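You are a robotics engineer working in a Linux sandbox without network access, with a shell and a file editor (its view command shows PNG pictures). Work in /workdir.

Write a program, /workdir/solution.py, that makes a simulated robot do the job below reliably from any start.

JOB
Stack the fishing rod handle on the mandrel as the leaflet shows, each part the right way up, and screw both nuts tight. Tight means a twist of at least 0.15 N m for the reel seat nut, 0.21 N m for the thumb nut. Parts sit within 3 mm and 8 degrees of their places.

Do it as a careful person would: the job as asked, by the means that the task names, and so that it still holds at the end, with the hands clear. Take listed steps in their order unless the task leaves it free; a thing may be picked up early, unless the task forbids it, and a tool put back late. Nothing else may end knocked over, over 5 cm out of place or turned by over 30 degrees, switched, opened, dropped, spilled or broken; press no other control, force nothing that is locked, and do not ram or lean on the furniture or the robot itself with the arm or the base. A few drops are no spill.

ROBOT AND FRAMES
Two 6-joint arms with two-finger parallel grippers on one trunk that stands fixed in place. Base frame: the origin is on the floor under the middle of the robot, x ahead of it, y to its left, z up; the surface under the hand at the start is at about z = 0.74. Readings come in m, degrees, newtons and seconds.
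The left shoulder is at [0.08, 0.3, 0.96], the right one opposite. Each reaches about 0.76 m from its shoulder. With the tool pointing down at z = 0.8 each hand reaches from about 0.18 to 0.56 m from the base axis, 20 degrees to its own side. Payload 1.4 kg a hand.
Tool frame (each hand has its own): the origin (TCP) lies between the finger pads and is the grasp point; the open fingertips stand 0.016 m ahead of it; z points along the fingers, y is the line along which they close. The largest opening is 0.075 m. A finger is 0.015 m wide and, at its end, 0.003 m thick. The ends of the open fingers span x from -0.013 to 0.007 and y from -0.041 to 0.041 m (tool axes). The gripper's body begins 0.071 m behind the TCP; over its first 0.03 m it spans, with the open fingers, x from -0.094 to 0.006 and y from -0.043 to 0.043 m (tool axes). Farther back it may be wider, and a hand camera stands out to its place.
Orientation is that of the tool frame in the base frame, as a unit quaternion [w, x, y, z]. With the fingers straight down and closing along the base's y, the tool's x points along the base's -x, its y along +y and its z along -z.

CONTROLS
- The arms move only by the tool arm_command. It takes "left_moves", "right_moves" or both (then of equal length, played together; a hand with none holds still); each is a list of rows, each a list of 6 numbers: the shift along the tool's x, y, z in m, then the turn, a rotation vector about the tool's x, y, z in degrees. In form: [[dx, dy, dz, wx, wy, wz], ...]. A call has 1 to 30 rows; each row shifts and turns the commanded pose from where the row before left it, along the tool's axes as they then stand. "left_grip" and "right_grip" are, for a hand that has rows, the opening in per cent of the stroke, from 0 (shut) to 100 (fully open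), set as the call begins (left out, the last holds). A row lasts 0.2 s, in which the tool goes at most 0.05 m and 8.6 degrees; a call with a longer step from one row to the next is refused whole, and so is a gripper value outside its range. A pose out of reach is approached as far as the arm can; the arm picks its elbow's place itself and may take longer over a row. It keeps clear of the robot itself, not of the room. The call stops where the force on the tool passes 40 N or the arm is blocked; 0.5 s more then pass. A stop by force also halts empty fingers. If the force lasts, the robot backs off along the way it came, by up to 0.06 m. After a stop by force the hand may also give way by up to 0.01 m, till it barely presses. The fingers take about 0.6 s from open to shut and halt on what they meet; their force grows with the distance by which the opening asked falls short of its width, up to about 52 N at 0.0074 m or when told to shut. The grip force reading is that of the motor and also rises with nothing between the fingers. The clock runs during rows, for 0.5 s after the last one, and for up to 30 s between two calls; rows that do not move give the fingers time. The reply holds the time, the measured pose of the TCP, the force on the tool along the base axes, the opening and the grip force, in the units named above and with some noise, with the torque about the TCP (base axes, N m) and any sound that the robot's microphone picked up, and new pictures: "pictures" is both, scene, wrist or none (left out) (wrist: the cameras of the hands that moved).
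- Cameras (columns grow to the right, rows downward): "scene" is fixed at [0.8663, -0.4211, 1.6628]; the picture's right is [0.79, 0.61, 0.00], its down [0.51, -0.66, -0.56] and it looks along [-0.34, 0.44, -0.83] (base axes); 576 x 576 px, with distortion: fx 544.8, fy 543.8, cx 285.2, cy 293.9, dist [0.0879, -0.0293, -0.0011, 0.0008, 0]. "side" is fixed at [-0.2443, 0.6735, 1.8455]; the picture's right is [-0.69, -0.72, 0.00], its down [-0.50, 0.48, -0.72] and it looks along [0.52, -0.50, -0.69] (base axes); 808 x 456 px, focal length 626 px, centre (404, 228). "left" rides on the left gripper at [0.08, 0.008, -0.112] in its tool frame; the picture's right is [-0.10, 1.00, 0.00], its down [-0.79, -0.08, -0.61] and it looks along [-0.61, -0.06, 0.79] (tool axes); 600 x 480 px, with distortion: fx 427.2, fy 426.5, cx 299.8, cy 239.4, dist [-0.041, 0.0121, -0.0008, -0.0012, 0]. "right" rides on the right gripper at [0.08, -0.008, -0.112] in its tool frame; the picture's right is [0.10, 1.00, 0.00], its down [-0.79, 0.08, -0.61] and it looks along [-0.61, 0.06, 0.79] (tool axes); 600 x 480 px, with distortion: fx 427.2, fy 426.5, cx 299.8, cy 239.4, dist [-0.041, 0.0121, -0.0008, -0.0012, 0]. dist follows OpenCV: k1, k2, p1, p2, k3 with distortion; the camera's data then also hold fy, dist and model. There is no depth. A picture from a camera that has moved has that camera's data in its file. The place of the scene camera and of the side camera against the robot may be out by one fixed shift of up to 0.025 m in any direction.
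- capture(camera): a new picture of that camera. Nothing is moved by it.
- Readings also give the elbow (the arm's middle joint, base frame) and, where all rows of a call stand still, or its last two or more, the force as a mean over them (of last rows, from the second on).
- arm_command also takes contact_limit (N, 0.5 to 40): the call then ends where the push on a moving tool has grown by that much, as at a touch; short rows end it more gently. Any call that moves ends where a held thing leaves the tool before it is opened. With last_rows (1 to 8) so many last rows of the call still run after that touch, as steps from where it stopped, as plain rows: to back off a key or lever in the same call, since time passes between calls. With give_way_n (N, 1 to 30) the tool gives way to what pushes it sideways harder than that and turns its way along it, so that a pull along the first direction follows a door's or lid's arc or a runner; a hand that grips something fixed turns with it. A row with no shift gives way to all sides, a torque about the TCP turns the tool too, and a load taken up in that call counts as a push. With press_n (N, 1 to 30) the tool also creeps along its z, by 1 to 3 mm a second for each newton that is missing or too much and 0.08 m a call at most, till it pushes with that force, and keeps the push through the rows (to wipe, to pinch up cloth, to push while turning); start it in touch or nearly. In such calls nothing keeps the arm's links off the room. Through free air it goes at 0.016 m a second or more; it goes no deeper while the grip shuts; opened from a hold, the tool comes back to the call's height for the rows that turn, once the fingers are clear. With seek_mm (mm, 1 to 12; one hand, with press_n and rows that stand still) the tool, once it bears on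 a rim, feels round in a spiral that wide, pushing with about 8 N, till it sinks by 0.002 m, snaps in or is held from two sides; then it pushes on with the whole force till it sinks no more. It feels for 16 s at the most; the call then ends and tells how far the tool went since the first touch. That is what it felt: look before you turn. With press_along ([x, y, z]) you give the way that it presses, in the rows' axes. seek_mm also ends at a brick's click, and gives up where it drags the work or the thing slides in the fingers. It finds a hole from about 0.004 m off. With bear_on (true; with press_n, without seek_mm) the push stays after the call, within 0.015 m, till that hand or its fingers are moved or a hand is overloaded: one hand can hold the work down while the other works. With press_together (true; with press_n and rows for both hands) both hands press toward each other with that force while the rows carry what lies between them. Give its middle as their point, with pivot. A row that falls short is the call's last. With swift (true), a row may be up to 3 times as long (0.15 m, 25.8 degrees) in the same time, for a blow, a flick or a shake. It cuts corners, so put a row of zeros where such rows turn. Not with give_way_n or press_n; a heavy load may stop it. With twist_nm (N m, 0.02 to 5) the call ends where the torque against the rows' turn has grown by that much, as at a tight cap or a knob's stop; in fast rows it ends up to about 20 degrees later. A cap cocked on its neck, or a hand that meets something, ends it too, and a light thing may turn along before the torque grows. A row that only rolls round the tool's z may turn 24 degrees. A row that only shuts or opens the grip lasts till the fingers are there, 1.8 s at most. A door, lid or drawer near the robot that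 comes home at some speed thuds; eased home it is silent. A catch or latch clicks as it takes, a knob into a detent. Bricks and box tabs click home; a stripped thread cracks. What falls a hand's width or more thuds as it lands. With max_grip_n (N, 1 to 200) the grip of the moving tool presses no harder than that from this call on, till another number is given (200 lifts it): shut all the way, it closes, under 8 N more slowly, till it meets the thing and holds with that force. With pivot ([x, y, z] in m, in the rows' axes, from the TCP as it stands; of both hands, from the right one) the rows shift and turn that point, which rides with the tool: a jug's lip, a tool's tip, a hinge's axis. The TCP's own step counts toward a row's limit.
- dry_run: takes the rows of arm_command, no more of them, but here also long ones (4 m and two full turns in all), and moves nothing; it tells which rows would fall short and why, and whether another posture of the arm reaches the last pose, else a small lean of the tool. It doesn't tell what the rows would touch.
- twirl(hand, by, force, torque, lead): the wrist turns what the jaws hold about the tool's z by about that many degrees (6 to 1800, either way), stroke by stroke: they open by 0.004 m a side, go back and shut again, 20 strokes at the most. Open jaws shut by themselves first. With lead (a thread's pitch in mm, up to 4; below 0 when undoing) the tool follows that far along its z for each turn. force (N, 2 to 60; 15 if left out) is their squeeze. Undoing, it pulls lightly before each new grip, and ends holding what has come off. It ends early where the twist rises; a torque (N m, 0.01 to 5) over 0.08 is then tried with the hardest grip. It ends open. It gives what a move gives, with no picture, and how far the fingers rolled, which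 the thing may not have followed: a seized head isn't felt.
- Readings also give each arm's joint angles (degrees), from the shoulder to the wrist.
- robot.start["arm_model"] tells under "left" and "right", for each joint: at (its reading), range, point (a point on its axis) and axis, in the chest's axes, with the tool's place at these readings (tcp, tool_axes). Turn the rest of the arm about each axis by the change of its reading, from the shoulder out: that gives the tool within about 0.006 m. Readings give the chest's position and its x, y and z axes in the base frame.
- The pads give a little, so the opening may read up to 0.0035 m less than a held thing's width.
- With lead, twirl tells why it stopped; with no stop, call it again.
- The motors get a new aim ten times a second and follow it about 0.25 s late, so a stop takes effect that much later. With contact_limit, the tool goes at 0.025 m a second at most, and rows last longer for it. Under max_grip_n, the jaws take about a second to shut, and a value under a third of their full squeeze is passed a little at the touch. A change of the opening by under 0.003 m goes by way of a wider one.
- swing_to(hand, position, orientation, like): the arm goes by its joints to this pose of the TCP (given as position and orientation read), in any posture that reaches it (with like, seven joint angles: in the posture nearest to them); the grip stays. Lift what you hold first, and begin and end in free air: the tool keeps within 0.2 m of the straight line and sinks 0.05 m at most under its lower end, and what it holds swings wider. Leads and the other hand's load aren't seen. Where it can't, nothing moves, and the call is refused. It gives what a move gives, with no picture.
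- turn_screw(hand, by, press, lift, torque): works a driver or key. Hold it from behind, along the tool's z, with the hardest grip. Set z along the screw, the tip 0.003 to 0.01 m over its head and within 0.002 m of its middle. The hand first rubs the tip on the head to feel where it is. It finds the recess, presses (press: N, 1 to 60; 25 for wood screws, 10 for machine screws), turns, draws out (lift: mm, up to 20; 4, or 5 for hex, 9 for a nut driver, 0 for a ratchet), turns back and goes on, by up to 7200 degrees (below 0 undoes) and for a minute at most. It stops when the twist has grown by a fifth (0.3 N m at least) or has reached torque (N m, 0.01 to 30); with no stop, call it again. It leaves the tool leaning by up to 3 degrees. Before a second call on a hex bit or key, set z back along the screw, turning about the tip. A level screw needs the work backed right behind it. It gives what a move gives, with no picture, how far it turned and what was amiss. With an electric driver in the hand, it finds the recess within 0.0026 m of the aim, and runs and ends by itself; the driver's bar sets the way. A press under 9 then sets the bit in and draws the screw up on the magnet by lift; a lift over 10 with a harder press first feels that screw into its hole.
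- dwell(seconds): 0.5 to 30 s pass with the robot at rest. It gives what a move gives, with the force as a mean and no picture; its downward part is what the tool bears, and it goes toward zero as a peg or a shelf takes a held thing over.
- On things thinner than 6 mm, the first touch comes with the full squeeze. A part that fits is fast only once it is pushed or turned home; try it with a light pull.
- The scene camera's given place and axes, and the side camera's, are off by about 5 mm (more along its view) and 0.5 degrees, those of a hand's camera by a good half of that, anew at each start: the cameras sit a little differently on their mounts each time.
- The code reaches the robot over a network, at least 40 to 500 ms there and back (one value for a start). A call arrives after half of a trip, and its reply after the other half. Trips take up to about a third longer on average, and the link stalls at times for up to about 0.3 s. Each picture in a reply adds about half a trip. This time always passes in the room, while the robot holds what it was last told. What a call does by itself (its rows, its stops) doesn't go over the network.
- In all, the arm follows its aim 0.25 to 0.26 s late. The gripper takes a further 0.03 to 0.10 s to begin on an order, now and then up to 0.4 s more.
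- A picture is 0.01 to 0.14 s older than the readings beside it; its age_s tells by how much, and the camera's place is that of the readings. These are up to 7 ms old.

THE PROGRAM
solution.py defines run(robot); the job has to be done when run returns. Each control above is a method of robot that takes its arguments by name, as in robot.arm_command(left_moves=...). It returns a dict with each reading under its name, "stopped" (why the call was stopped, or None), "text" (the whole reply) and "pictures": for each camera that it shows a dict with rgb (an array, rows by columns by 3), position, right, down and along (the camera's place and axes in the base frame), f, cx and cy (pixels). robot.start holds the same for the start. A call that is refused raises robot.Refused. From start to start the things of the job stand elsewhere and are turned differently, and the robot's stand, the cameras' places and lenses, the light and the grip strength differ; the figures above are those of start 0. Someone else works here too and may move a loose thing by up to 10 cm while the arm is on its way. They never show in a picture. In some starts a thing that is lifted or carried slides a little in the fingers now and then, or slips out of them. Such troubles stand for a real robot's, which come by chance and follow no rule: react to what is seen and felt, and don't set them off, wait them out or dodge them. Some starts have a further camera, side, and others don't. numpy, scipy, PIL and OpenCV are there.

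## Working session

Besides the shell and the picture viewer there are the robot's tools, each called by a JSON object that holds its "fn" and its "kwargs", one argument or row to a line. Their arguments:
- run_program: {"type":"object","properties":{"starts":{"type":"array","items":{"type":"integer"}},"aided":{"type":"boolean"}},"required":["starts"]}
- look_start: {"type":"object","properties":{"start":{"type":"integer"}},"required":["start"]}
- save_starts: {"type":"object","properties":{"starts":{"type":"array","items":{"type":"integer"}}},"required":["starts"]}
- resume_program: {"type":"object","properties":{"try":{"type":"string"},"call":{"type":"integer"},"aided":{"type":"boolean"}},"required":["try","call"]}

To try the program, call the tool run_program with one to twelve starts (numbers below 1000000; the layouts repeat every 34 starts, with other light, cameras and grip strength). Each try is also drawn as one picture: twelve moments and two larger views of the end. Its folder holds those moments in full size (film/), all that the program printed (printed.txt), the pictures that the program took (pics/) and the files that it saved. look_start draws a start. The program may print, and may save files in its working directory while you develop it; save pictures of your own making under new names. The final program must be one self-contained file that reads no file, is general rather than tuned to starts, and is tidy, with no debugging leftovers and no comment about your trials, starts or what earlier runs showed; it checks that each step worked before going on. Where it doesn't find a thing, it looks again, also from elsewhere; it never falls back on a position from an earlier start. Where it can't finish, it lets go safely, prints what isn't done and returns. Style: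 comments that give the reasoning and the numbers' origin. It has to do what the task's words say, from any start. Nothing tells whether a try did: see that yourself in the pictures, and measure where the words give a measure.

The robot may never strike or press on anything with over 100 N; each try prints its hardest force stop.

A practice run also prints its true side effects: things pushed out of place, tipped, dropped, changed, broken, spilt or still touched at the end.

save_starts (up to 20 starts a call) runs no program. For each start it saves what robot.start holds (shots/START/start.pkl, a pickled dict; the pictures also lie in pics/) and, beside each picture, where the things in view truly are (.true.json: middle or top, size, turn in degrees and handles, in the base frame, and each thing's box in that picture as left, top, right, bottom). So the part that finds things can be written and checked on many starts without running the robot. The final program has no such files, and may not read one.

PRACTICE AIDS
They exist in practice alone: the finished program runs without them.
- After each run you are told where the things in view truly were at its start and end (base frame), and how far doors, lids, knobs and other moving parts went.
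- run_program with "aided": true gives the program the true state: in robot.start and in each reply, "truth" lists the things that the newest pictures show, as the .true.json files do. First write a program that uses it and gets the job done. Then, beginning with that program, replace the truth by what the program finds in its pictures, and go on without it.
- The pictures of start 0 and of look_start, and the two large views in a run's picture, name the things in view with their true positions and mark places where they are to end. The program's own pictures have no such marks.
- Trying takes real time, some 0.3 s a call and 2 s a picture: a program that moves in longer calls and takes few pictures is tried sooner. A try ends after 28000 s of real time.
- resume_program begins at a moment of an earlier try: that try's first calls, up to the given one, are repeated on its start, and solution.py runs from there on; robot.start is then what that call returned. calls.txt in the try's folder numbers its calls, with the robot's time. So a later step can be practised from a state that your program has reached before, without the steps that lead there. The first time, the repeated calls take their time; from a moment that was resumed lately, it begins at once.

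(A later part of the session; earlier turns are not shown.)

```bash
cd /workdir; for r in 31 26; do echo $r; grep '^==\|^plan\|^inspect\|^R\|PRINT\|passed its' runs/034_start$r/out.txt | cut -c1-130 | uniq; done
```

```text
31
== butt cap
plan left -1 0 52 0 0.0
== butt cap
inspect 3 0.57 [302.1 264.8 754.4] [ 9.9 -1.3 -0.9] 739.2 [([0.304, 0.265, 0.754], -100.0, 93)]
plan left -8 0 -10 95 0.0
PRINT butt cap: it is upside down
== butt cap
plan left -8 0 10 -85 4.0
== butt cap
inspect 3 0.62 [348.4  66.7 755.2] [-8.6 -5.1 -0.9] 739.9 [([0.349, 0.067, 0.754], 117.0, 93)]
plan left -146 -108 -10 95 0.0
PRINT butt cap: it is upside down
== butt cap
plan right 34 -18 0 85 0.03
PRINT butt cap: it is the other way round
== butt cap
plan left -146 -108 -10 95 0.0
== tapered foregrip
plan left -19 -24 40 0 1.26
R it isn't where it was
inspect 3 0.79 [402.3 288.5 763.8] [-0.1 -0.  10. ] 748.7 [([0.402, 0.289, 0.764], -113.0, 0)]
plan left -2 0 52 0 0.01
== tapered foregrip
inspect 2 0.4 [529.1 106.7 755.7] [ 4.   9.1 -0.8] 743.4 [([0.353, 0.091, 0.755], -50.0, 0)]
inspect 3 0.82 [351.4  90.  756. ] [-0.1  0.  10. ] 740.9 [([0.353, 0.091, 0.755], -50.0, 0)]
plan left -36 0 49 0 0.01
== winding check
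plan right 8 -6 52 0 0.21
== winding check
inspect 3 0.74 [500.1 -66.9 742.6] [-0.  0. 10.] 738.0 [([0.501, -0.069, 0.744], -150.0, 0)]
plan right 28 0 49 0 0.07
== sliding hood
plan right 26 18 52 0 0.01
R no spot
== sliding hood
plan right 20 12 52 0 0.01
== thumb nut
plan right 39 0 49 0 0.0
== thumb nut
inspect 3 0.75 [391.3 -72.9 746. ] [ 0. -0. 10.] 739.0 [([0.393, -0.075, 0.747], 110.0, 0)]
plan right 34 0 49 0 0.07
26
== butt cap
plan left -9 0 52 0 0.0
== butt cap
inspect 2 0.42 [703.5  70.6 752.8] [5.6 1.3 8.2] 739.1 [([0.37, 0.152, 0.749], 8.0, 180)]
inspect 3 0.71 [368.9 150.6 746.6] [-0.   0.1 10. ] 737.5 [([0.37, 0.152, 0.749], 8.0, 180)]
plan left -26 0 49 0 0.0
PRINT butt cap: it is the other way round
== butt cap
plan left -38 -12 55 -180 15.82
== butt cap
inspect 3 0.69 [402.6 385.5 745.5] [-0. -0. 10.] 736.5 [([0.403, 0.386, 0.749], 165.0, 180)]
plan left 14 0 49 0 0.0
PRINT butt cap: it is the other way round
== butt cap
plan left 2 -12 55 -180 15.82
== butt cap
inspect 3 0.59 [383.6 270.7 754. ] [ 4.4  8.9 -0.8] 738.8 [([0.384, 0.272, 0.754], -17.0, 93)]
inspect 3 0.6 [382.9 270.2 754.4] [ 4.7  8.8 -1. ] 739.1 [([0.384, 0.272, 0.754], -17.0, 93)]
inspect 3 0.26 [418.4 232.  757.3] [ 8.6 -0.8  5.1] 742.3 [([0.384, 0.272, 0.754], -17.0, 93)]
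inspect 3 0.38 [454.4 303.7 745.4] [ 0. -0. 10.] 736.4 [([0.384, 0.272, 0.754], -17.0, 93)]
plan left 59 66 0 96 0.0
== tapered foregrip
plan left -6 -6 40 0 1.22
== tapered foregrip
inspect 2 0.42 [514.2 104.8 768.6] [ 0.  -7.6  6.5] 748.6 [([0.432, 0.062, 0.751], -28.0, 97)]
inspect 3 0.77 [431.1  60.9 752.6] [-4.  -9.1 -0.9] 740.5 [([0.432, 0.062, 0.751], -28.0, 97)]
plan left -115 -84 46 95 18.47
PRINT tapered foregrip: the fingers don't get down round it
== tapered foregrip
inspect 3 0.75 [430.   59.9 753.1] [-4.1 -9.1 -0.9] 741.0 [([0.432, 0.062, 0.751], -28.0, 97)]
plan left -115 -84 49 95 19.39
PRINT tapered foregrip: the fingers don't get down round it
== tapered foregrip
inspect 3 0.74 [431.   59.3 752.1] [-3.8 -9.2 -1.1] 740.3 [([0.432, 0.062, 0.751], -28.0, 97)]
plan left -109 -78 49 96 19.05
  #247 arm t592/1142 L1 [428.1  73.4 771.4] F[-0.1  0.7  0.1] Tz-0.02 g42.7/0 stopped in row 1 (left hand): the force on the tool 
PRINT tapered foregrip: the fingers don't get down round it
== tapered foregrip
inspect 3 0.77 [430.1  60.7 753.4] [-4.  -9.1 -1. ] 741.5 [([0.432, 0.062, 0.751], -28.0, 97)]
plan left -115 -84 46 96 19.6
PRINT tapered foregrip: the fingers didn't close on it
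== tapered foregrip
inspect 3 0.79 [435.8  50.5 753. ] [-2.2 -9.7 -1.1] 741.1 [([0.437, 0.053, 0.751], -17.0, 97)]
PRINT tapered foregrip: there is no free way within reach
== tapered foregrip
PRINT tapered foregrip: there is no free way within reach
PRINT ten attempts failed
== winding check
plan right 17 6 49 0 0.0
== winding check
inspect 3 0.42 [ 540.8 -272.8  750.6] [ 7.5  6.6 -1.2] 741.7 [([0.399, -0.091, 0.744], 106.0, 0)]
inspect 3 0.73 [396.9 -89.6 744. ] [-0. -0. 10.] 739.5 [([0.399, -0.091, 0.744], 106.0, 0)]
plan right 32 0 49 0 0.07
PRINT winding check: it left the fingers
== winding check
inspect 3 0.43 [ 549.5 -125.6  747.8] [6.8 0.1 7.3] 738.0 [([0.5, 0.06, 0.786], 142.0, 0)]
inspect 2 0.47 [491.6  45.1 757. ] [4.5 3.1 8.4] 748.0 [([0.5, 0.06, 0.786], 142.0, 0)]
inspect 3 0.36 [ 487.2 -147.5  765.1] [ 2.9 -9.6  0.3] 755.4 [([0.5, 0.06, 0.786], 142.0, 0)]
inspect 3 0.62 [ 407.7 -218.9  755.8] [8.2 0.3 5.7] 745.4 [([0.5, 0.06, 0.786], 142.0, 0)]
plan right 1 -12 40 55 0.21
PRINT winding check: it isn't where it was
== winding check
inspect 3 0.46 [431.7  41.2 754.7] [-2.1 -9.6 -1.8] 746.2 [([0.5, 0.06, 0.786], 142.0, 0)]
inspect 3 0.56 [ 409.9 -217.7  753. ] [8.5 0.3 5.2] 742.6 [([0.5, 0.06, 0.786], 142.0, 0)]
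inspect 3 0.38 [ 489.5 -150.3  762.6] [0.4 5.6 8.3] 753.6 [([0.5, 0.06, 0.786], 142.0, 0)]
inspect 3 0.61 [ 410.9 -229.1  752.3] [8.3 0.4 5.5] 741.9 [([0.5, 0.06, 0.786], 142.0, 0)]
plan right 12 0 46 56 0.59
PRINT winding check: it isn't where it was
== winding check
inspect 3 0.58 [ 408.3 -230.9  756.2] [8.5 0.3 5.2] 745.7 [([0.5, 0.06, 0.786], 142.0, 0)]
inspect 3 0.32 [ 492.6 -145.   767.2] [1.1 8.4 5.4] 756.7 [([0.5, 0.06, 0.786], 142.0, 0)]
inspect 3 0.38 [434.   39.5 753.1] [-2.7 -9.6 -0.2] 743.7 [([0.5, 0.06, 0.786], 142.0, 0)]
inspect 3 0.63 [ 405.2 -214.   758.9] [8.2 0.2 5.7] 748.5 [([0.5, 0.06, 0.786], 142.0, 0)]
plan right -4 -18 10 55 0.29
PRINT winding check: it isn't where it was
== winding check
inspect 3 0.42 [433.3  41.2 755. ] [-0.5 -9.9 -1.1] 746.0 [([0.5, 0.06, 0.786], 142.0, 0)]
inspect 3 0.32 [ 492.6 -145.2  767. ] [1.4 8.5 5.1] 756.5 [([0.5, 0.06, 0.786], 142.0, 0)]
inspect 3 0.62 [ 408.2 -219.8  755.9] [8.3 0.3 5.6] 745.5 [([0.5, 0.06, 0.786], 142.0, 0)]
plan right 1 -12 49 56 0.17
PRINT winding check: it isn't where it was
== winding check
inspect 3 0.56 [ 412.8 -231.8  749.5] [8.5 0.4 5.2] 739.0 [([0.5, 0.06, 0.786], 142.0, 0)]
inspect 3 0.48 [432.4  40.9 754.2] [-2.1 -9.6 -1.7] 745.6 [([0.5, 0.06, 0.786], 142.0, 0)]
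inspect 3 0.56 [ 409.6 -222.1  754. ] [8.3 0.3 5.6] 743.6 [([0.5, 0.06, 0.786], 142.0, 0)]
inspect 3 0.5 [ 402.2 -177.5  763.3] [8.3 0.3 5.6] 752.9 [([0.5, 0.06, 0.786], 142.0, 0)]
plan right 1 -12 46 56 0.45
PRINT winding check: it isn't where it was
PRINT ten attempts failed
== sliding hood
plan right 2 0 52 0 0.01
R it left the fingers
inspect 3 0.77 [ 447.8 -283.6  755. ] [-0.  0. 10.] 748.5 [([0.45, -0.285, 0.755], -98.0, 0)]
plan right -10 -12 52 0 0.01
R it left the fingers
inspect 3 0.05 [ 642.3 -264.5  761.8] [ 0. -0. 10.] 755.3 [([0.468, -0.288, 0.755], -100.0, 0)]
inspect 3 0.73 [ 466.3 -286.6  754.3] [-0. -0. 10.] 747.7 [([0.468, -0.288, 0.755], -100.0, 0)]
plan right 14 12 52 0 0.01
== sliding hood
inspect 2 0.33 [673.9  40.4 757.4] [8.4 2.3 4.8] 742.7 [([0.395, -0.054, 0.752], -156.0, 98)]
inspect 3 0.56 [ 492.7 -155.1  753.9] [  0.   0. -10.] 747.4 [([0.395, -0.054, 0.752], -156.0, 98)]
inspect 3 0.31 [ 490.1 -306.   749. ] [ 5.3 -0.2  8.5] 736.6 [([0.395, -0.054, 0.752], -156.0, 98)]
inspect 3 0.31 [ 685.2 -105.4  758. ] [4.7 1.7 8.6] 745.7 [([0.395, -0.054, 0.752], -156.0, 98)]
inspect 3 0.5 [ 503.2 -126.3  738. ] [-0.3 10.  -0.9] 725.4 [([0.395, -0.054, 0.752], -156.0, 98)]
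inspect 2 0.35 [664.3  26.3 760.6] [4.8 1.1 8.7] 748.4 [([0.395, -0.054, 0.752], -156.0, 98)]
inspect 3 0.51 [432.4  45.1 753.3] [-0. -0. 10.] 746.8 [([0.395, -0.054, 0.752], -156.0, 98)]
inspect 3 0.51 [ 493.6 -149.7  755.5] [-3.1 -4.7  8.3] 742.7 [([0.395, -0.054, 0.752], -156.0, 98)]
inspect 3 0.5 [ 435.  -156.   751.8] [ -0.  -0. -10.] 745.3 [([0.395, -0.054, 0.752], -156.0, 98)]
inspect 3 0.45 [ 524.2 -255.8  762.4] [6.2 0.1 7.9] 749.1 [([0.395, -0.054, 0.752], -156.0, 98)]
inspect 3 0.5 [432.7  45.1 752.4] [-2.1 -9.7 -1. ] 740.0 [([0.395, -0.054, 0.752], -156.0, 98)]
inspect 3 0.57 [393.1 -52.  751.4] [ -0.2 -10.   -0.7] 738.7 [([0.395, -0.054, 0.752], -156.0, 98)]
plan left -94 -48 0 94 0.0
== thumb nut
plan right 28 0 49 0 0.01
== thumb nut
inspect 3 0.68 [ 385.9 -134.9  754.8] [ 2.8 -9.6 -0.6] 739.5 [([0.388, -0.136, 0.755], -162.0, 90)]
plan right -74 -102 0 93 0.39
```

```bash
cd /workdir && ls && wc -l src/*.py && cat src/a_head.py src/b_parts.py
```

```text
dev
pics
runs
shots
solution.py
src
src_022
src_033
start0
  251 src/a_head.py
   92 src/b_parts.py
  151 src/c_view.py
   92 src/d_kin.py
  108 src/e_arm.py
  116 src/f_find.py
  156 src/g_cal.py
  310 src/h_bench.py
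  531 src/i_job.py
 1807 total
from copy import copy
from dataclasses import dataclass
from functools import lru_cache
from itertools import chain, product

import cv2
import numpy as np
from scipy.optimize import linear_sum_assignment
from scipy.spatial import ConvexHull
from scipy.spatial.transform import Rotation

MM = 0.001
UP = np.array([0.0, 0.0, 1.0])
TABLE_Z = 0.740
TRAY_Z = TABLE_Z + 9 * MM
STRIP_Z = TRAY_Z + 8 * MM
FLANGE_Z = 0.764
TIP_Z = 1.026
PLINTH = (0.180, 0.870)
BENCH = ((0.22, 0.76), (-0.52, 0.56))


class Trouble(Exception):
    """A step didn't work."""


class Lost(Trouble):
    """A thing wasn't found anywhere, so that trying again is of no use."""


# ---------------------------------------------------------------- geometry

def pose(position=(0, 0, 0), turn=(0, 0, 0)):
    """4 x 4 pose from a position and a rotation vector in radians."""
    result = np.eye(4)
    result[:3, :3] = cv2.Rodrigues(np.array(turn, float))[0]
    result[:3, 3] = position
    return result


def inverse(frame):
    return np.linalg.inv(frame)


def apply(frame, points):
    return np.asarray(points) @ frame[:3, :3].T + frame[:3, 3]


def turn_of(rotation):
    return Rotation.from_matrix(rotation[:3, :3]).as_rotvec()


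def moved(frame, shift=(0, 0, 0), turn=(0, 0, 0)):
    """The frame shifted, and turned about its own origin, in base axes."""
    result = pose(frame[:3, 3] + shift, turn)
    result[:3, :3] = result[:3, :3] @ frame[:3, :3]
    return result


def difference(goal, frame):
    """Shift and turn for which moved(frame, shift, turn) is the goal."""
    return goal[:3, 3] - frame[:3, 3], turn_of(goal[:3, :3] @ frame[:3, :3].T)


def between(start, goal, step, turn_step):
    """Evenly spaced poses on the straight way, without the start; turn_step in degrees."""
    shift, turn = difference(goal, start)
    count = int(max(np.linalg.norm(shift) / step, np.degrees(np.linalg.norm(turn)) / turn_step)) + 1
    return [moved(start, share * shift, share * turn) for share in np.arange(1, count + 1) / count]


def heading(yaw):
    return np.array([np.cos(np.radians(yaw)), np.sin(np.radians(yaw)), 0.0])


def leaning(position, yaw, lean):
    """A frame whose z leans from the upright toward yaw; its y stays level."""
    return pose(position, np.radians([0, 0, yaw])) @ pose(turn=np.radians([0, lean, 0]))


def tool_pose(position, yaw, tilt):
    """Fingers closing level, pointing along yaw, raised by tilt from straight down."""
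    return leaning(position, yaw, 180 - tilt)


def unit(vectors):
    return vectors / (np.linalg.norm(vectors, axis=-1, keepdims=True) + 1e-12)


class Shape:
    """A turned body: (radius, height) corners from the foot up and a bore radius, in mm."""

    def __init__(self, corners, bore=0.0, rims=slice(None)):
        self.corners = np.array(corners, float) * MM
        self.bore = bore * MM
        self.rims = self.corners[rims]
        self.radius = self.corners[:, 0].max()
        self.height = self.corners[-1, 1]
        self.middle = self.height / 2 * UP
        self.reversible = np.ptp(self.corners[:, 0]) == 0

    def radius_at(self, height):
        return np.interp(height, self.corners[:, 1], self.corners[:, 0], left=0, right=0)

    def cloud(self):
        """Points all over the flanks, at most 6 mm apart, for clearance."""
        rings = [ring for start, end in zip(self.corners, self.corners[1:])
                 for ring in np.linspace(start, end, int(np.linalg.norm(end - start) / (6 * MM)) + 2)]
        return np.array([radius * heading(yaw) + height * UP for radius, height in rings
                         for yaw in np.linspace(0, 360, int(radius / MM) + 1, endpoint=False)])

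    def lowest(self, frame):
        """The height of its lowest point."""
        return frame[2, 3] + (self.corners @ [-np.hypot(*frame[:2, 2]), frame[2, 2]]).min()

    def turned_over(self, frame):
        return frame @ leaning(self.height * UP, 0, 180)

    def distance(self, points):
        """How far each point is at least from the body."""
        return np.max([np.hypot(*points.T[:2]) - self.radius, -points[:, 2], points[:, 2] - self.height], axis=0)

    def hides(self, points, eye):
        """Which points the body covers for the eye (all in the body's frame)."""
        rays = unit(eye - points)
        nearest = -(points[:, :2] * rays[:, :2]).sum(1) / ((rays[:, :2] ** 2).sum(1) + 1e-9)
        reach = np.clip(nearest[:, None] + np.linspace(-20, 20, 21) * MM,
                        MM, np.linalg.norm(eye - points, axis=1)[:, None])
        probes = points[:, None] + reach[..., None] * rays[:, None]
        inside = np.hypot(probes[..., 0], probes[..., 1]) < self.radius_at(probes[..., 2]) - 0.1 * MM
        return inside.any(1)

    def outline(self, eye, spacing=MM):
        """Points and tangents of the edges that show to an eye in the body's frame."""
        points, tangents = [], []
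        rims = list(self.rims)
        if self.bore and not 0 < eye[2] < self.height:
            rims.append((self.bore, self.height if eye[2] > 0 else 0.0))
        for radius, height in rims:
            angle = np.linspace(0, 2 * np.pi, int(2 * np.pi * radius / spacing) + 4, endpoint=False)
            points.append(np.c_[radius * np.cos(angle), radius * np.sin(angle), 0 * angle + height])
            tangents.append(np.c_[-np.sin(angle), np.cos(angle), 0 * angle])
        for (r0, h0), (r1, h1) in zip(self.corners, self.corners[1:]):
            if h1 - h0 < MM:
                continue
            # A cone's flank turns away from the eye where this cosine is met.
            cosine = (r0 + (r1 - r0) / (h1 - h0) * (eye[2] - h0)) / np.hypot(*eye[:2])
            if abs(cosine) >= 1:
                continue
            count = int((h1 - h0) / spacing) + 1
            share = (np.arange(count)[:, None] + 0.5) / count
            for angle in np.arctan2(eye[1], eye[0]) + np.arccos(cosine) * np.array([-1, 1]):
                outward = np.array([np.cos(angle), np.sin(angle), 0])
                low, high = r0 * outward + h0 * UP, r1 * outward + h1 * UP
                points.append(low + share * (high - low))
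                tangents.append(np.tile(unit(high - low), (count, 1)))
        points, tangents = np.vstack(points), np.vstack(tangents)
        shown = ~self.hides(points, eye)
        return points[shown], tangents[shown]

    def surface(self, eye):
        """Points well inside the faces that show to the eye, for reading the colour."""
        facing = np.arctan2(eye[1], eye[0])
        heights = np.linspace(0.25, 0.75, 3) * self.height
        rings = [(self.radius_at(height), height, 1.0) for height in heights if self.height > 3 * MM]
        if not rings or eye[2] - self.height > 0.3 * np.hypot(*eye[:2]):
            rings += [((self.corners[-1, 0] + self.bore) / 2, self.height, arc) for arc in (2.4, 2.8)]
        return np.array([(radius * np.cos(angle), radius * np.sin(angle), height)
                         for radius, height, arc in rings for angle in facing + np.linspace(-arc, arc, 9)])


class Block:
    """A wooden block, placed by the middle of its top face; length, width and height in mm."""

    def __init__(self, *size):
        self.size = np.array(size) * MM

    def cloud(self):
        spans = [np.linspace(-side / 2, side / 2, int(side / (6 * MM)) + 2) for side in self.size[:2]]
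        return np.array(list(product(*spans, [0.0])))

    def outline(self, eye, spacing=MM):
        """The top face's edges, and the lower edge of each side that faces the eye."""
        corners = np.array([(1, 1, 0), (1, -1, 0), (-1, -1, 0), (-1, 1, 0)]) * self.size / 2
        points, tangents = [], []
        for start, end in zip(corners, np.roll(corners, 1, 0)):
            edge, middle = np.linspace(start, end, int(np.linalg.norm(end - start) / spacing)), (start + end) / 2
            for drop in (0, self.size[2]) if (eye - middle) @ middle > 0 else (0,):
                points.append(edge - drop * UP)
                tangents.append(np.tile(unit(end - start), (len(edge), 1)))
        return np.vstack(points), np.vstack(tangents)


class Fingers:
    """The outline of both fingertips as the hand's own camera sees it."""

    # Ends of each edge as (tool x, distance outside the pad's face, tool z) in mm:
    # the pad's far edge in two pieces, the tip, and the finger's back.
    EDGES = np.array([[(-15.3, 0, 4), (-7.2, 0, 13)], [(-4, 0.15, 16), (3, 0.15, 16)],
                      [(5.5, 0.5, 16), (5.5, 2, 16)], [(6, 3.1, 13), (6.1, 6.9, -9)]]) * MM

    def __init__(self, gap):
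        self.gap = gap

    def outline(self, eye, spacing=MM):
        points, tangents = [], []
        for sign in (-1, 1):
            for start, end in (self.EDGES + [0, self.gap / 2, 0]) * [1, sign, 1]:
                points.append(np.linspace(start, end, 12))
                tangents.append(np.tile(unit(end - start), (12, 1)))
        return np.vstack(points), np.vstack(tangents)


class Hand:
    """The gripper as convex pieces in the tool frame, for sight lines and clearance."""

    # Cross-sections of a finger: tool z, far end in x, thickness (mm).
    SECTIONS = [(16, -5, 3), (-9, -27, 7), (-28, -50, 12), (-46, -94, 24), (-71, -94, 24)]
    # Rail, motor, camera stalk and camera: their spans in tool x, y and z (mm).
    BLOCKS = [((-94, 6), (-43, 43), (-92, -66)), ((-73, -15), (-29, 29), (-200, -92)),
              ((-15, 75), (-13, 13), (-133, -123)), ((74, 97), (-19, 19), (-139, -120))]

    def __init__(self, gap):
        pieces = [[(x, sign * (gap / MM / 2 + y), z) for z, far, thick in pair for x in (far, 6) for y in (0, thick)]
                  for pair in zip(self.SECTIONS, self.SECTIONS[1:]) for sign in (-1, 1)]
        pieces += [list(product(*spans)) for spans in self.BLOCKS]
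        self.pieces = [np.array(piece) * MM for piece in pieces]
        self.faces = [np.unique(ConvexHull(piece).equations.round(6), axis=0) for piece in self.pieces]

    def cloud(self):
        """The pieces' corners and the points halfway between them."""
        return np.unique([(a + b) / 2 for piece in self.pieces for a, b in product(piece, piece)], axis=0)

    def distance(self, points):
        """How far each point is at least from the hand."""
        return np.min([(points @ faces[:, :3].T + faces[:, 3]).max(1) for faces in self.faces], axis=0)

    def hides(self, points, eye, margin):
        hidden = np.zeros(len(points), bool)
        for faces in self.faces[:-2]:
            outside = points @ faces[:, :3].T + faces[:, 3] - margin
            rate = (eye - points) @ faces[:, :3].T + 1e-12
            crossing = -outside / rate
            enter, leave = np.where(rate < 0, crossing, 0).max(1), np.where(rate > 0, crossing, 1).min(1)
            hidden |= enter < leave
        return hidden


@lru_cache(maxsize=None)
def hand_model(gap_mm):
    return Hand(gap_mm * MM)


# ------------------------------------------------------------------ the kit

@dataclass
class Thread:
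    pitch: float  # mm a turn
    lead_in: float  # mm that the nut slips on before its thread bites
    tight: float  # N m, from the task


@dataclass(eq=False)
class Part:
    name: str
    shape: Shape
    colour: tuple  # as View.colours gives it
    stacked: float = 0.0  # mm from the flange up to its foot in the finished handle
    level: float = TRAY_Z  # what it is laid out on
    low: float = 3.0  # mm from its foot up to the fingertips' lower corner
    squeeze: float = 25.0  # N
    thread: Thread = None

    @property
    def home_z(self):
        return FLANGE_Z + self.stacked * MM

    @property
    def post(self):
        """The reel seat's barrel for a part with a wide bore, else the rod."""
        return BARREL if self.shape.bore > BARREL.shape.radius else TIP

    @property
    def rest_z(self):
        """The height to which its foot slides by itself."""
        return self.post.z - self.thread.lead_in * MM if self.thread else self.home_z

    @property
    def opening(self):
        """The gap that leaves each finger 8 mm of room."""
        return 2 * self.shape.radius + 16 * MM

    def faults(self, colours):
        """0 for its own colour, 1 at the edge (three sigma) of what light and camera make of it."""
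        spread = [0.3, 0.08, 0.08] + 0.15 * np.abs(self.colour) * [0, 1, 1]
        return (((colours - self.colour) / spread) ** 2).sum(-1) / 9


@dataclass
class Post:
    """Something that parts are slipped over; its shape hangs down from the top at z."""
    shape: Shape
    z: float


ROD_RADIUS = 3.8
BARREL_RADIUS = 8.3
MANDREL = Part("mandrel", Shape([(18, -1), (18, 0), (ROD_RADIUS, 0), (ROD_RADIUS, 30)], rims=[1]),
               (4.7, 0.05, 0.06), level=FLANGE_Z)
ROD = Shape([(18, -1), (18, 0), (ROD_RADIUS, 0), (ROD_RADIUS, (TIP_Z - FLANGE_Z) / MM)], rims=[1])
TIP = Post(Shape([(ROD_RADIUS, -55), (ROD_RADIUS, -19), (3.5, -19), (3.5, -3), (2.4, 0)], rims=[1, 4]), TIP_Z)
TIP_END = Shape([(3.5, -6), (3.5, -3), (2.4, 0)], rims=[2])
BEYOND_TIP = Shape([(3.5, 1), (3.5, 7)], rims=[])
BASE = Block(120, 90, 20)
BASE_Z = TABLE_Z + 20 * MM
STRIP = Block(40, 10, 8)

BURL = Shape([(14, 0), (14, 12.7)], 4.7)
CORK = Shape([(14, 0), (14, 25.4)], 4.7)
SEAT = Part("reel seat", Shape([(12, 0), (12, 15), (BARREL_RADIUS, 15), (BARREL_RADIUS, 88)], 4.7),
            (4.1, 0.08, -0.17), 114.9, low=32)
BARREL = Post(Shape([(BARREL_RADIUS, -60), (BARREL_RADIUS, 0)], rims=[1]), SEAT.home_z + SEAT.shape.height)
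PARTS = [
    Part("butt cap", Shape([(11, 0), (14.5, 4), (14.5, 18)], 4.7), (4.2, 0.05, -0.17), 0.0, low=4),
    Part("dark burl ring", BURL, (4.2, 0.31, -0.03), 18.0),
    Part("cork ring", CORK, (4.8, 0.20, 0.24), 30.7, low=6),
    Part("green burl ring", BURL, (4.3, -0.35, 0.22), 56.1),
    Part("cork ring", CORK, (4.8, 0.20, 0.24), 68.8, low=6),
    Part("red burl ring", BURL, (4.2, 0.66, -0.13), 94.2),
    Part("trim ring", Shape([(14, 0), (14, 8)], 4.7), (4.4, -0.16, -0.33), 106.9, low=1.5),
    SEAT,
    Part("wooden insert", Shape([(11, 0), (11, 38)], 9), (4.3, 0.26, 0.03), 129.9, TABLE_Z, low=23),
    Part("sliding hood", Shape([(13.2, 0), (11.2, 13)], 9), (4.7, 0.15, 0.15), 167.9, low=0.7, squeeze=8),
    Part("cushion ring", Shape([(11.9, 0), (11.9, 4)], 9), (5.1, 0.08, 0.10), 180.9, STRIP_Z, low=-3),
    Part("reel seat nut", Shape([(12.2, 0), (12.2, 11)], 8.5), (4.2, 0.13, -0.08), 184.9, low=1.5,
         thread=Thread(3.0, 9.0, 0.15)),
    Part("tapered foregrip", Shape([(13.5, 0), (9.3, 30)], 4.7), (4.7, 0.22, 0.23), 202.9, low=1, squeeze=12),
    Part("winding check", Shape([(9.5, 0), (6.7, 9)], 4.7), (4.5, 0.28, 0.51), 232.9, low=0, squeeze=3),
    Part("clamp washer", Shape([(11.5, 0), (11.5, 2)], 4.7), (4.8, 0.01, -0.05), 241.9, STRIP_Z, low=-4),
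    Part("thumb nut", Shape([(7.5, 0), (7.5, 5), (15, 5), (15, 14)], 4), (4.3, 0.13, 0.36), 243.9, TABLE_Z, low=4,
         thread=Thread(1.25, 11.0, 0.21)),
]
SHAPES = {part.name: part.shape for part in PARTS}  #DEV
```

```bash
cd /workdir && cat src/h_bench.py
```

```text
# ---------------------------------------------------------------- the bench

def cheapest(options, penalty):
    """Of (cost, option) pairs, the total and the option with the least cost plus penalty."""
    best = np.inf, None
    for cost, option in sorted(options, key=lambda pair: pair[0]):
        if cost >= best[0]:
            break
        best = min(best, (cost + penalty(option), option), key=lambda pair: pair[0])
    if best[1] is None:
        raise Trouble("there is no free way within reach")
    return best


def drawn_back(frame, back, up=0.0):
    """The tool's pose moved level against the way its fingers point, and up."""
    return moved(frame, back * unit(np.cross(UP, frame[:3, 1])) + up * UP)


def hover_pose(foot, yaw, tilt=36):
    """From here the camera looks down on a part from 0.2 m, and the fingers don't hide it."""
    return tool_pose(foot - 35 * MM * heading(yaw) + 80 * MM * UP, yaw, tilt)


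COLLIDING = 16  # the crowding of a hand that touches two things, or is some millimetres inside one


class Obstacles:
    """Clouds of points that a hand has to keep clear of."""

    def __init__(self, clouds):
        self.points = np.vstack(clouds)
        self.firsts = np.cumsum([0] + [len(cloud) for cloud in clouds[:-1]])

    def crowding(self, frame, gap, margin, carrier=None):
        """0 with the margin kept to all things, 1 for each at half of it, 8 for each that is touched."""
        hand = hand_model(round(gap / MM))
        points = apply(inverse(frame), self.points)
        distance = hand.distance(points)
        if carrier and carrier.load:
            distance = np.minimum(distance, carrier.load.shape.distance(apply(inverse(carrier.grip), points)))
        # With the fingers raised, the camera hangs about as low as their tips.
        over_tray = apply(frame, hand.pieces[-1])[:, 2].min() - TRAY_Z
        rooms = np.r_[np.minimum.reduceat(distance, self.firsts), over_tray]
        return (np.maximum(2 - 2 * rooms / margin, 0) ** 3).sum()


# Poses as x, y, z, yaw, tilt for the left arm. From the lookouts the two cameras cover the
# bench, and each joint turns far enough for its error to show.
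LOOKOUTS = [(0.40, 0.32, 0.94, 0, 25), (0.36, 0.30, 0.90, -10, 45), (0.30, 0.30, 0.90, 15, 0),
            (0.33, 0.19, 0.95, 25, 25), (0.30, 0.20, 0.92, -45, 5), (0.36, 0.20, 0.96, -40, 28),
            (0.40, 0.24, 0.95, -85, 20)]
PARKED = (0.32, 0.34, 0.95, 0, 30)
UNWOUND = (0.36, 0.22, 0.92, -15, 25)
CALM = 3  # still rows after a fast move: the arm trails by 0.26 s, and a picture is up to 0.14 s old


class Bench:
    """Knows what stands where, finds it again, and gets the hands round it."""

    def __init__(self, robot):
        self.robot = robot
        self.left, self.right = self.arms = Arm(robot, "left"), Arm(robot, "right")
        self.left.other, self.right.other = self.right, self.left
        self.places = {}  # the foot of each thing that isn't in a hand
        self.axes = dict.fromkeys(PARTS, UP)  # from foot to top; it differs for a part that has fallen over
        self.last_seen = {}
        self.lookouts = []  # poses, each with the view from there at the beginning
        self.blocks = []  # clouds of the mandrel's base and the strips

    def on_axis(self, z):
        return np.r_[self.places[MANDREL][:2], z]

    def nearer_arm(self, spot):
        return self.left if spot[1] > 0 else self.right

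    def forget(self, part):
        self.last_seen[part] = self.places.pop(part)
        return self.last_seen[part]

    def things(self, but):
        return [(ROD if part is MANDREL else part.shape, foot) for part, foot in self.places.items() if part not in but]

    def obstacles(self, but=(), hand=None):
        clouds = self.blocks + [shape.cloud() + foot for shape, foot in self.things(but)]
        return Obstacles(clouds + ([hand.cloud()] if hand else []))

    def look(self, arm, *at):
        """A new view, in which all known things but those looked at count as screens."""
        picture = self.robot.capture(camera=arm.side)["pictures"][arm.side]
        return View(arm, picture, arm.other, self.things(at))

    def route(self, arm, goal, gap):
        """Stops on a way through free air: straight if that is clear, else drawn back or over things."""
        obstacles = self.obstacles(hand=arm.other)

        def ways_out(frame):
            # At 0.90 m a hand passes over all loose parts, at 1.07 m over the mandrel.
            rises = sorted({max(z - frame[2, 3], 0) for z in (0, 0.90, 1.07)})
            return [drawn_back(frame, back, up) for back in (0, 80 * MM) for up in rises]

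        exits, entries = ways_out(arm.true_pose()), ways_out(goal)
        # A wrist that is turned far one way has to pass a middle pose to get far the other way.
        stops, last = exits + entries + [arm.mirrored(*UNWOUND)], len(exits)

        @lru_cache(maxsize=None)
        def leg(start, end):
            return between(stops[start], stops[end], 15 * MM, 6)

        @lru_cache(maxsize=None)
        def leg_penalty(start, end):
            frames = leg(start, end)
            at_first, *crowding = [obstacles.crowding(frame, gap, 30 * MM, arm) for frame in stops[:1] + frames]
            if max(crowding) > at_first + COLLIDING:
                return np.inf
            return sum(crowding) + 100 * sum(not arm.reaches(at) for at in frames[:-1 if end == last else None][::-5])

        routes = [list(dict.fromkeys([0, first, middle, second, last]))
                  for first, second in product(range(last), range(last, len(stops) - 1)) for middle in (first, -1)]
        cost, best = cheapest([(0.2 * sum(map(len, map(leg, route, route[1:]))), route) for route in routes],
                              lambda route: sum(map(leg_penalty, route, route[1:])))
        say("travel", arm.side, best, round(cost, 1), np.array(list(map(leg_penalty, best, best[1:]))))  #DEV
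        return [stops[stop] for stop in best[1:]]

    def travel(self, arm, goal, gap=None):
        stopped = arm.move(*self.route(arm, goal, max(arm.reading.gap, gap or 0)), step=35 * MM, rest=CALM, gap=gap)
        for hand in self.arms:
            hand.check_load()
        if stopped:
            raise Trouble(stopped)
        arm.correct()

    def visit(self, arm, lookout):
        """Takes an empty hand to a lookout if that is in reach and clear; tells whether it got there."""
        if not arm.reaches(lookout) or self.obstacles().crowding(lookout, arm.WIDEST, 25 * MM):
            return False
        try:
            self.make_room(arm, lookout[:3, 3])
            self.travel(arm, lookout, arm.WIDEST)
        except Trouble:
            return False
        return True

    def park(self, arm):
        self.go_and_wait(arm, arm.mirrored(*PARKED))

    def make_room(self, arm, spot):
        """Parks the other hand if it waits within a hand's length of where this one is to work."""
        if np.linalg.norm((arm.other.true_pose()[:3, 3] - spot)[:2]) < 0.24:
            self.park(arm.other)

    def go_and_wait(self, arm, goal):
        """Takes an empty hand to a pose, unless it is about there."""
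        shift, turn = difference(goal, arm.true_pose())
        if np.linalg.norm(shift) > 15 * MM or np.linalg.norm(turn) > np.radians(5):
            self.travel(arm, goal, arm.WIDEST)

    def survey(self):
        """Finds the kit, and calibrates both arms on it."""
        views = []
        at_start = [self.look(arm) for arm in self.arms]
        self.right.move(self.right.mirrored(*PARKED))
        for arm, first in zip(self.arms, at_start):
            own = [first]
            for lookout in LOOKOUTS:
                arm.move(arm.mirrored(*lookout), rest=CALM)
                own.append(self.look(arm))
                self.lookouts.append((arm.mirrored(*lookout), own[-1]))
            arm.move(arm.mirrored(*PARKED))
            arm.mount = find_mount(own)
            arm.set_errors(np.r_[np.zeros(6), arm.mount, np.zeros(3)])
            views += own
        kit = PARTS + [MANDREL]
        found = [detect(view, kit) for view in views]
        # At first the views disagree by centimetres, too much to tell the two cork rings apart.
        calibrate(self.arms, [seen for own in found for seen in assign(own, kit) if seen.part.shape is not CORK])
        sightings = assign(sum(found, []), kit)
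        self.places = calibrate(self.arms, sightings)[0]
        say("missing", [p.name for p in kit if p not in self.places])  #DEV
        if MANDREL not in self.places:
            raise Lost("no mandrel was seen from any lookout")
        self.add_block(views, BASE, self.on_axis(BASE_Z))
        for arm in self.arms:
            sightings += self.circle_mandrel(arm)
        self.places = calibrate(self.arms, sightings)[0]
        keep(self, "survey", sightings)  #DEV
        for part in PARTS:
            if part not in self.places:
                views.append(self.search(part))
            if self.places[part][2] > STRIP_Z - 3 * MM:
                self.add_block(views, STRIP, self.places[part])

    def add_block(self, views, block, place):
        self.blocks.append(apply(pose(place, np.radians(block_yaw(views, block, place)) * UP), block.cloud()))

    def circle_mandrel(self, arm):
        """Sightings of the upright rod's foot and tip, from the postures that the work needs."""
        sightings = []
        for turn, z in ((35, 0.87), (35, 1.04), (0, 1.04), (-35, 1.04), (-35, 0.87)):
            yaw = arm.bearing(self.on_axis(z)) - turn * arm.sign
            if not any(self.visit(arm, tool_pose(self.on_axis(z) - 70 * MM * heading(yaw), yaw, tilt)) for tilt in (52, 62)):
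                continue
            view = self.look(arm, MANDREL)
            if z > TIP_Z:
                seen, above = find_tip(view, self.on_axis(TIP_Z), 12 * MM), TIP_Z - FLANGE_Z
            else:
                flange = locate(view, MANDREL.shape, pose(self.places[MANDREL]), 10 * MM, 10 * MM)
                seen, above = fit([view], ROD, flange.frame, [2 * MM] * 3 + [0.01] * 3), 0.0
            show(view, "mandrel", (TIP.shape if above else MANDREL.shape, seen))  #DEV
            if seen.score > 0.5:
                sightings.append(Sighting(view, MANDREL, seen, above, plumb=True))
        self.park(arm)
        return sightings

    def search(self, part):
        """Looks for a part, first where it or its neighbour was; returns the view that showed it."""
        seen_at = {**self.last_seen, **self.places}
        hint = seen_at[min(seen_at, key=lambda other: (other is MANDREL, abs(other.stacked - part.stacked)))]
        examined, best = [], (0.0, None)
        for view, spots, bar in chain(self.look_for_changes(part, hint), self.look_all_over(hint)):
            suspects = [middle for middle in self.suspects(view, part, spots, bar - 0.1)
                        if sum(np.linalg.norm(middle - other) < 20 * MM for other in examined) < 2]
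            for middle in suspects[:3]:
                if best[0] < bar:
                    best = max(best, self.inspect(part, view, middle), key=lambda pair: pair[0])
                    examined.append(middle)
            if best[0] >= bar:
                self.note(part, best[1])
                return view
        raise Lost(f"no {part.name} is in sight")

    def look_for_changes(self, part, hint):
        """Yields the view from each lookout, the spots that have changed, and the likeness that will do."""
        def distance(lookout):
            before = lookout[1]
            return ((before.arm is not self.nearer_arm(hint)) + 0.5 * (not before.shows(hint[None])[0])
                    + np.linalg.norm(before.camera()[:3, 3] - hint))

        for count, (lookout, before) in enumerate(sorted(self.lookouts, key=distance) * (part in self.last_seen)):
            self.park(before.arm.other)
            if self.visit(before.arm, lookout):
                view = self.look(before.arm)
                spots = [*arrivals(view, before, part), hint + part.shape.middle]
                keep(self, "arrivals", ([q[1] for q in self.lookouts].index(before), spots, [(p.name, f) for p, f in self.places.items()]))  #DEV
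                # A middling match is believed only when more and more of the bench shows no better one.
                yield view, spots, max(0.64 - 0.02 * count, 0.5)

    def look_all_over(self, hint):
        """The same for closer views and all that is round in them; such things may be anything."""
        spots = [np.array([x, y, TRAY_Z]) for x in (0.36, 0.55) for y in (-0.36, -0.18, 0.0, 0.18, 0.36)]
        spots.sort(key=lambda spot: np.linalg.norm(spot - hint))
        for turn, spot in [*product((0, 40, -40), [hint]), *product((-30, 30), spots)]:
            arm = self.nearer_arm(spot)
            yaw = arm.bearing(spot) - turn * arm.sign
            # From here the spot shows in the half of the picture that the fingers leave free.
            if self.visit(arm, tool_pose(np.r_[spot[:2], 0.88] - 90 * MM * heading(yaw), yaw, 18)):
                view = self.look(arm)
                yield view, rims(view), 0.66

    def suspects(self, view, part, spots, bar):
        """The middles of unknown things at the spots that are that much like the part, the likelier first."""
        found = []
        around = lattice((heading(0), 9 * MM, 3 * MM), (heading(90), 9 * MM, 3 * MM))
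        for spot in spots:
            if (view.shows(spot[None])[0] and self.is_new(view, spot)
                    and np.percentile(part.faults(view.colours(spot + around)), 20) < 1.5):
                seen = any_way_up(view, part, spot)[0]
                found.append((likeness(part, [view], [seen]), apply(seen.frame, part.shape.middle)))
                say("search", part.name, round(found[-1][0], 2), found[-1][1] * 1e3)  #DEV
        middles = []
        for score, middle in sorted(found, key=lambda pair: -pair[0]):
            if score > bar and all(np.linalg.norm(middle - other) > 25 * MM for other in middles):
                middles.append(middle)
        return [middle for middle in middles if self.is_new(view, middle)]

    def is_new(self, view, point):
        """Whether the line of sight through a point passes by all things that are known."""
        return all(np.linalg.norm(along_ray(view, point, middle[2]) - middle) > 17 * MM
                   for middle in (foot + part.shape.middle for part, foot in self.places.items()))

    def inspect(self, part, view, middle):
        """Looks at a suspect from two more sides; returns its likeness to the part, and its frame."""
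        views, arm = [view], self.nearer_arm(middle)
        for side, tilts in ((1, (36, 20)), (-1, (15, 36))):
            hovers = (drawn_back(hover_pose(np.r_[middle[:2], 0.78], arm.bearing(middle) + side * turn, tilt), back)
                      for back, turn, tilt in product((0, 35 * MM, 70 * MM), (35, 15, 60), tilts))
            if any(self.visit(arm, hover) for hover in hovers):
                views.append(self.look(arm))
        if len(views) == 1:
            return 0.0, None
        score, frame = examine(views, part, middle)
        for own in views: show(own, f"exam {score:.2f}", (part.shape, locate(own, part.shape, frame, 2 * MM, 2 * MM)))  #DEV
        say("inspect", len(views), round(score, 2), apply(frame, part.shape.middle) * 1e3, frame[:3, 2] * 10, round(part.shape.lowest(frame) * 1e3, 1), true_now(part.name))  #DEV
        # The burl rings differ in colour alone.
        twins = [other for other in PARTS if other.shape is part.shape]
        by_colour = min(twins, key=lambda other: sum(colour_fault(own, other, frame) for own in views))
        return score * (by_colour.name == part.name and self.is_new(view, apply(frame, part.shape.middle))), frame

    def note(self, part, frame):
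        """Takes a frame as the part's place and axis."""
        shape, foot = part.shape, frame[:3, 3]
        # Of a plain ring, the top is the end that is up, or else the one away from the arm.
        if shape.reversible and frame[:3, 2] @ (2 * UP + heading(self.nearer_arm(foot).bearing(foot))) < 0:
            frame = shape.turned_over(frame)
        # The heights of what it can rest on are known better than the cameras tell its own.
        gaps = np.array([TABLE_Z, TRAY_Z, BASE_Z, part.level]) - shape.lowest(frame)
        self.places[part] = frame[:3, 3] + np.clip(min(gaps, key=abs), -4 * MM, 4 * MM) * UP
        self.axes[part] = UP if frame[2, 2] > 0.99 else frame[:3, 2]
```

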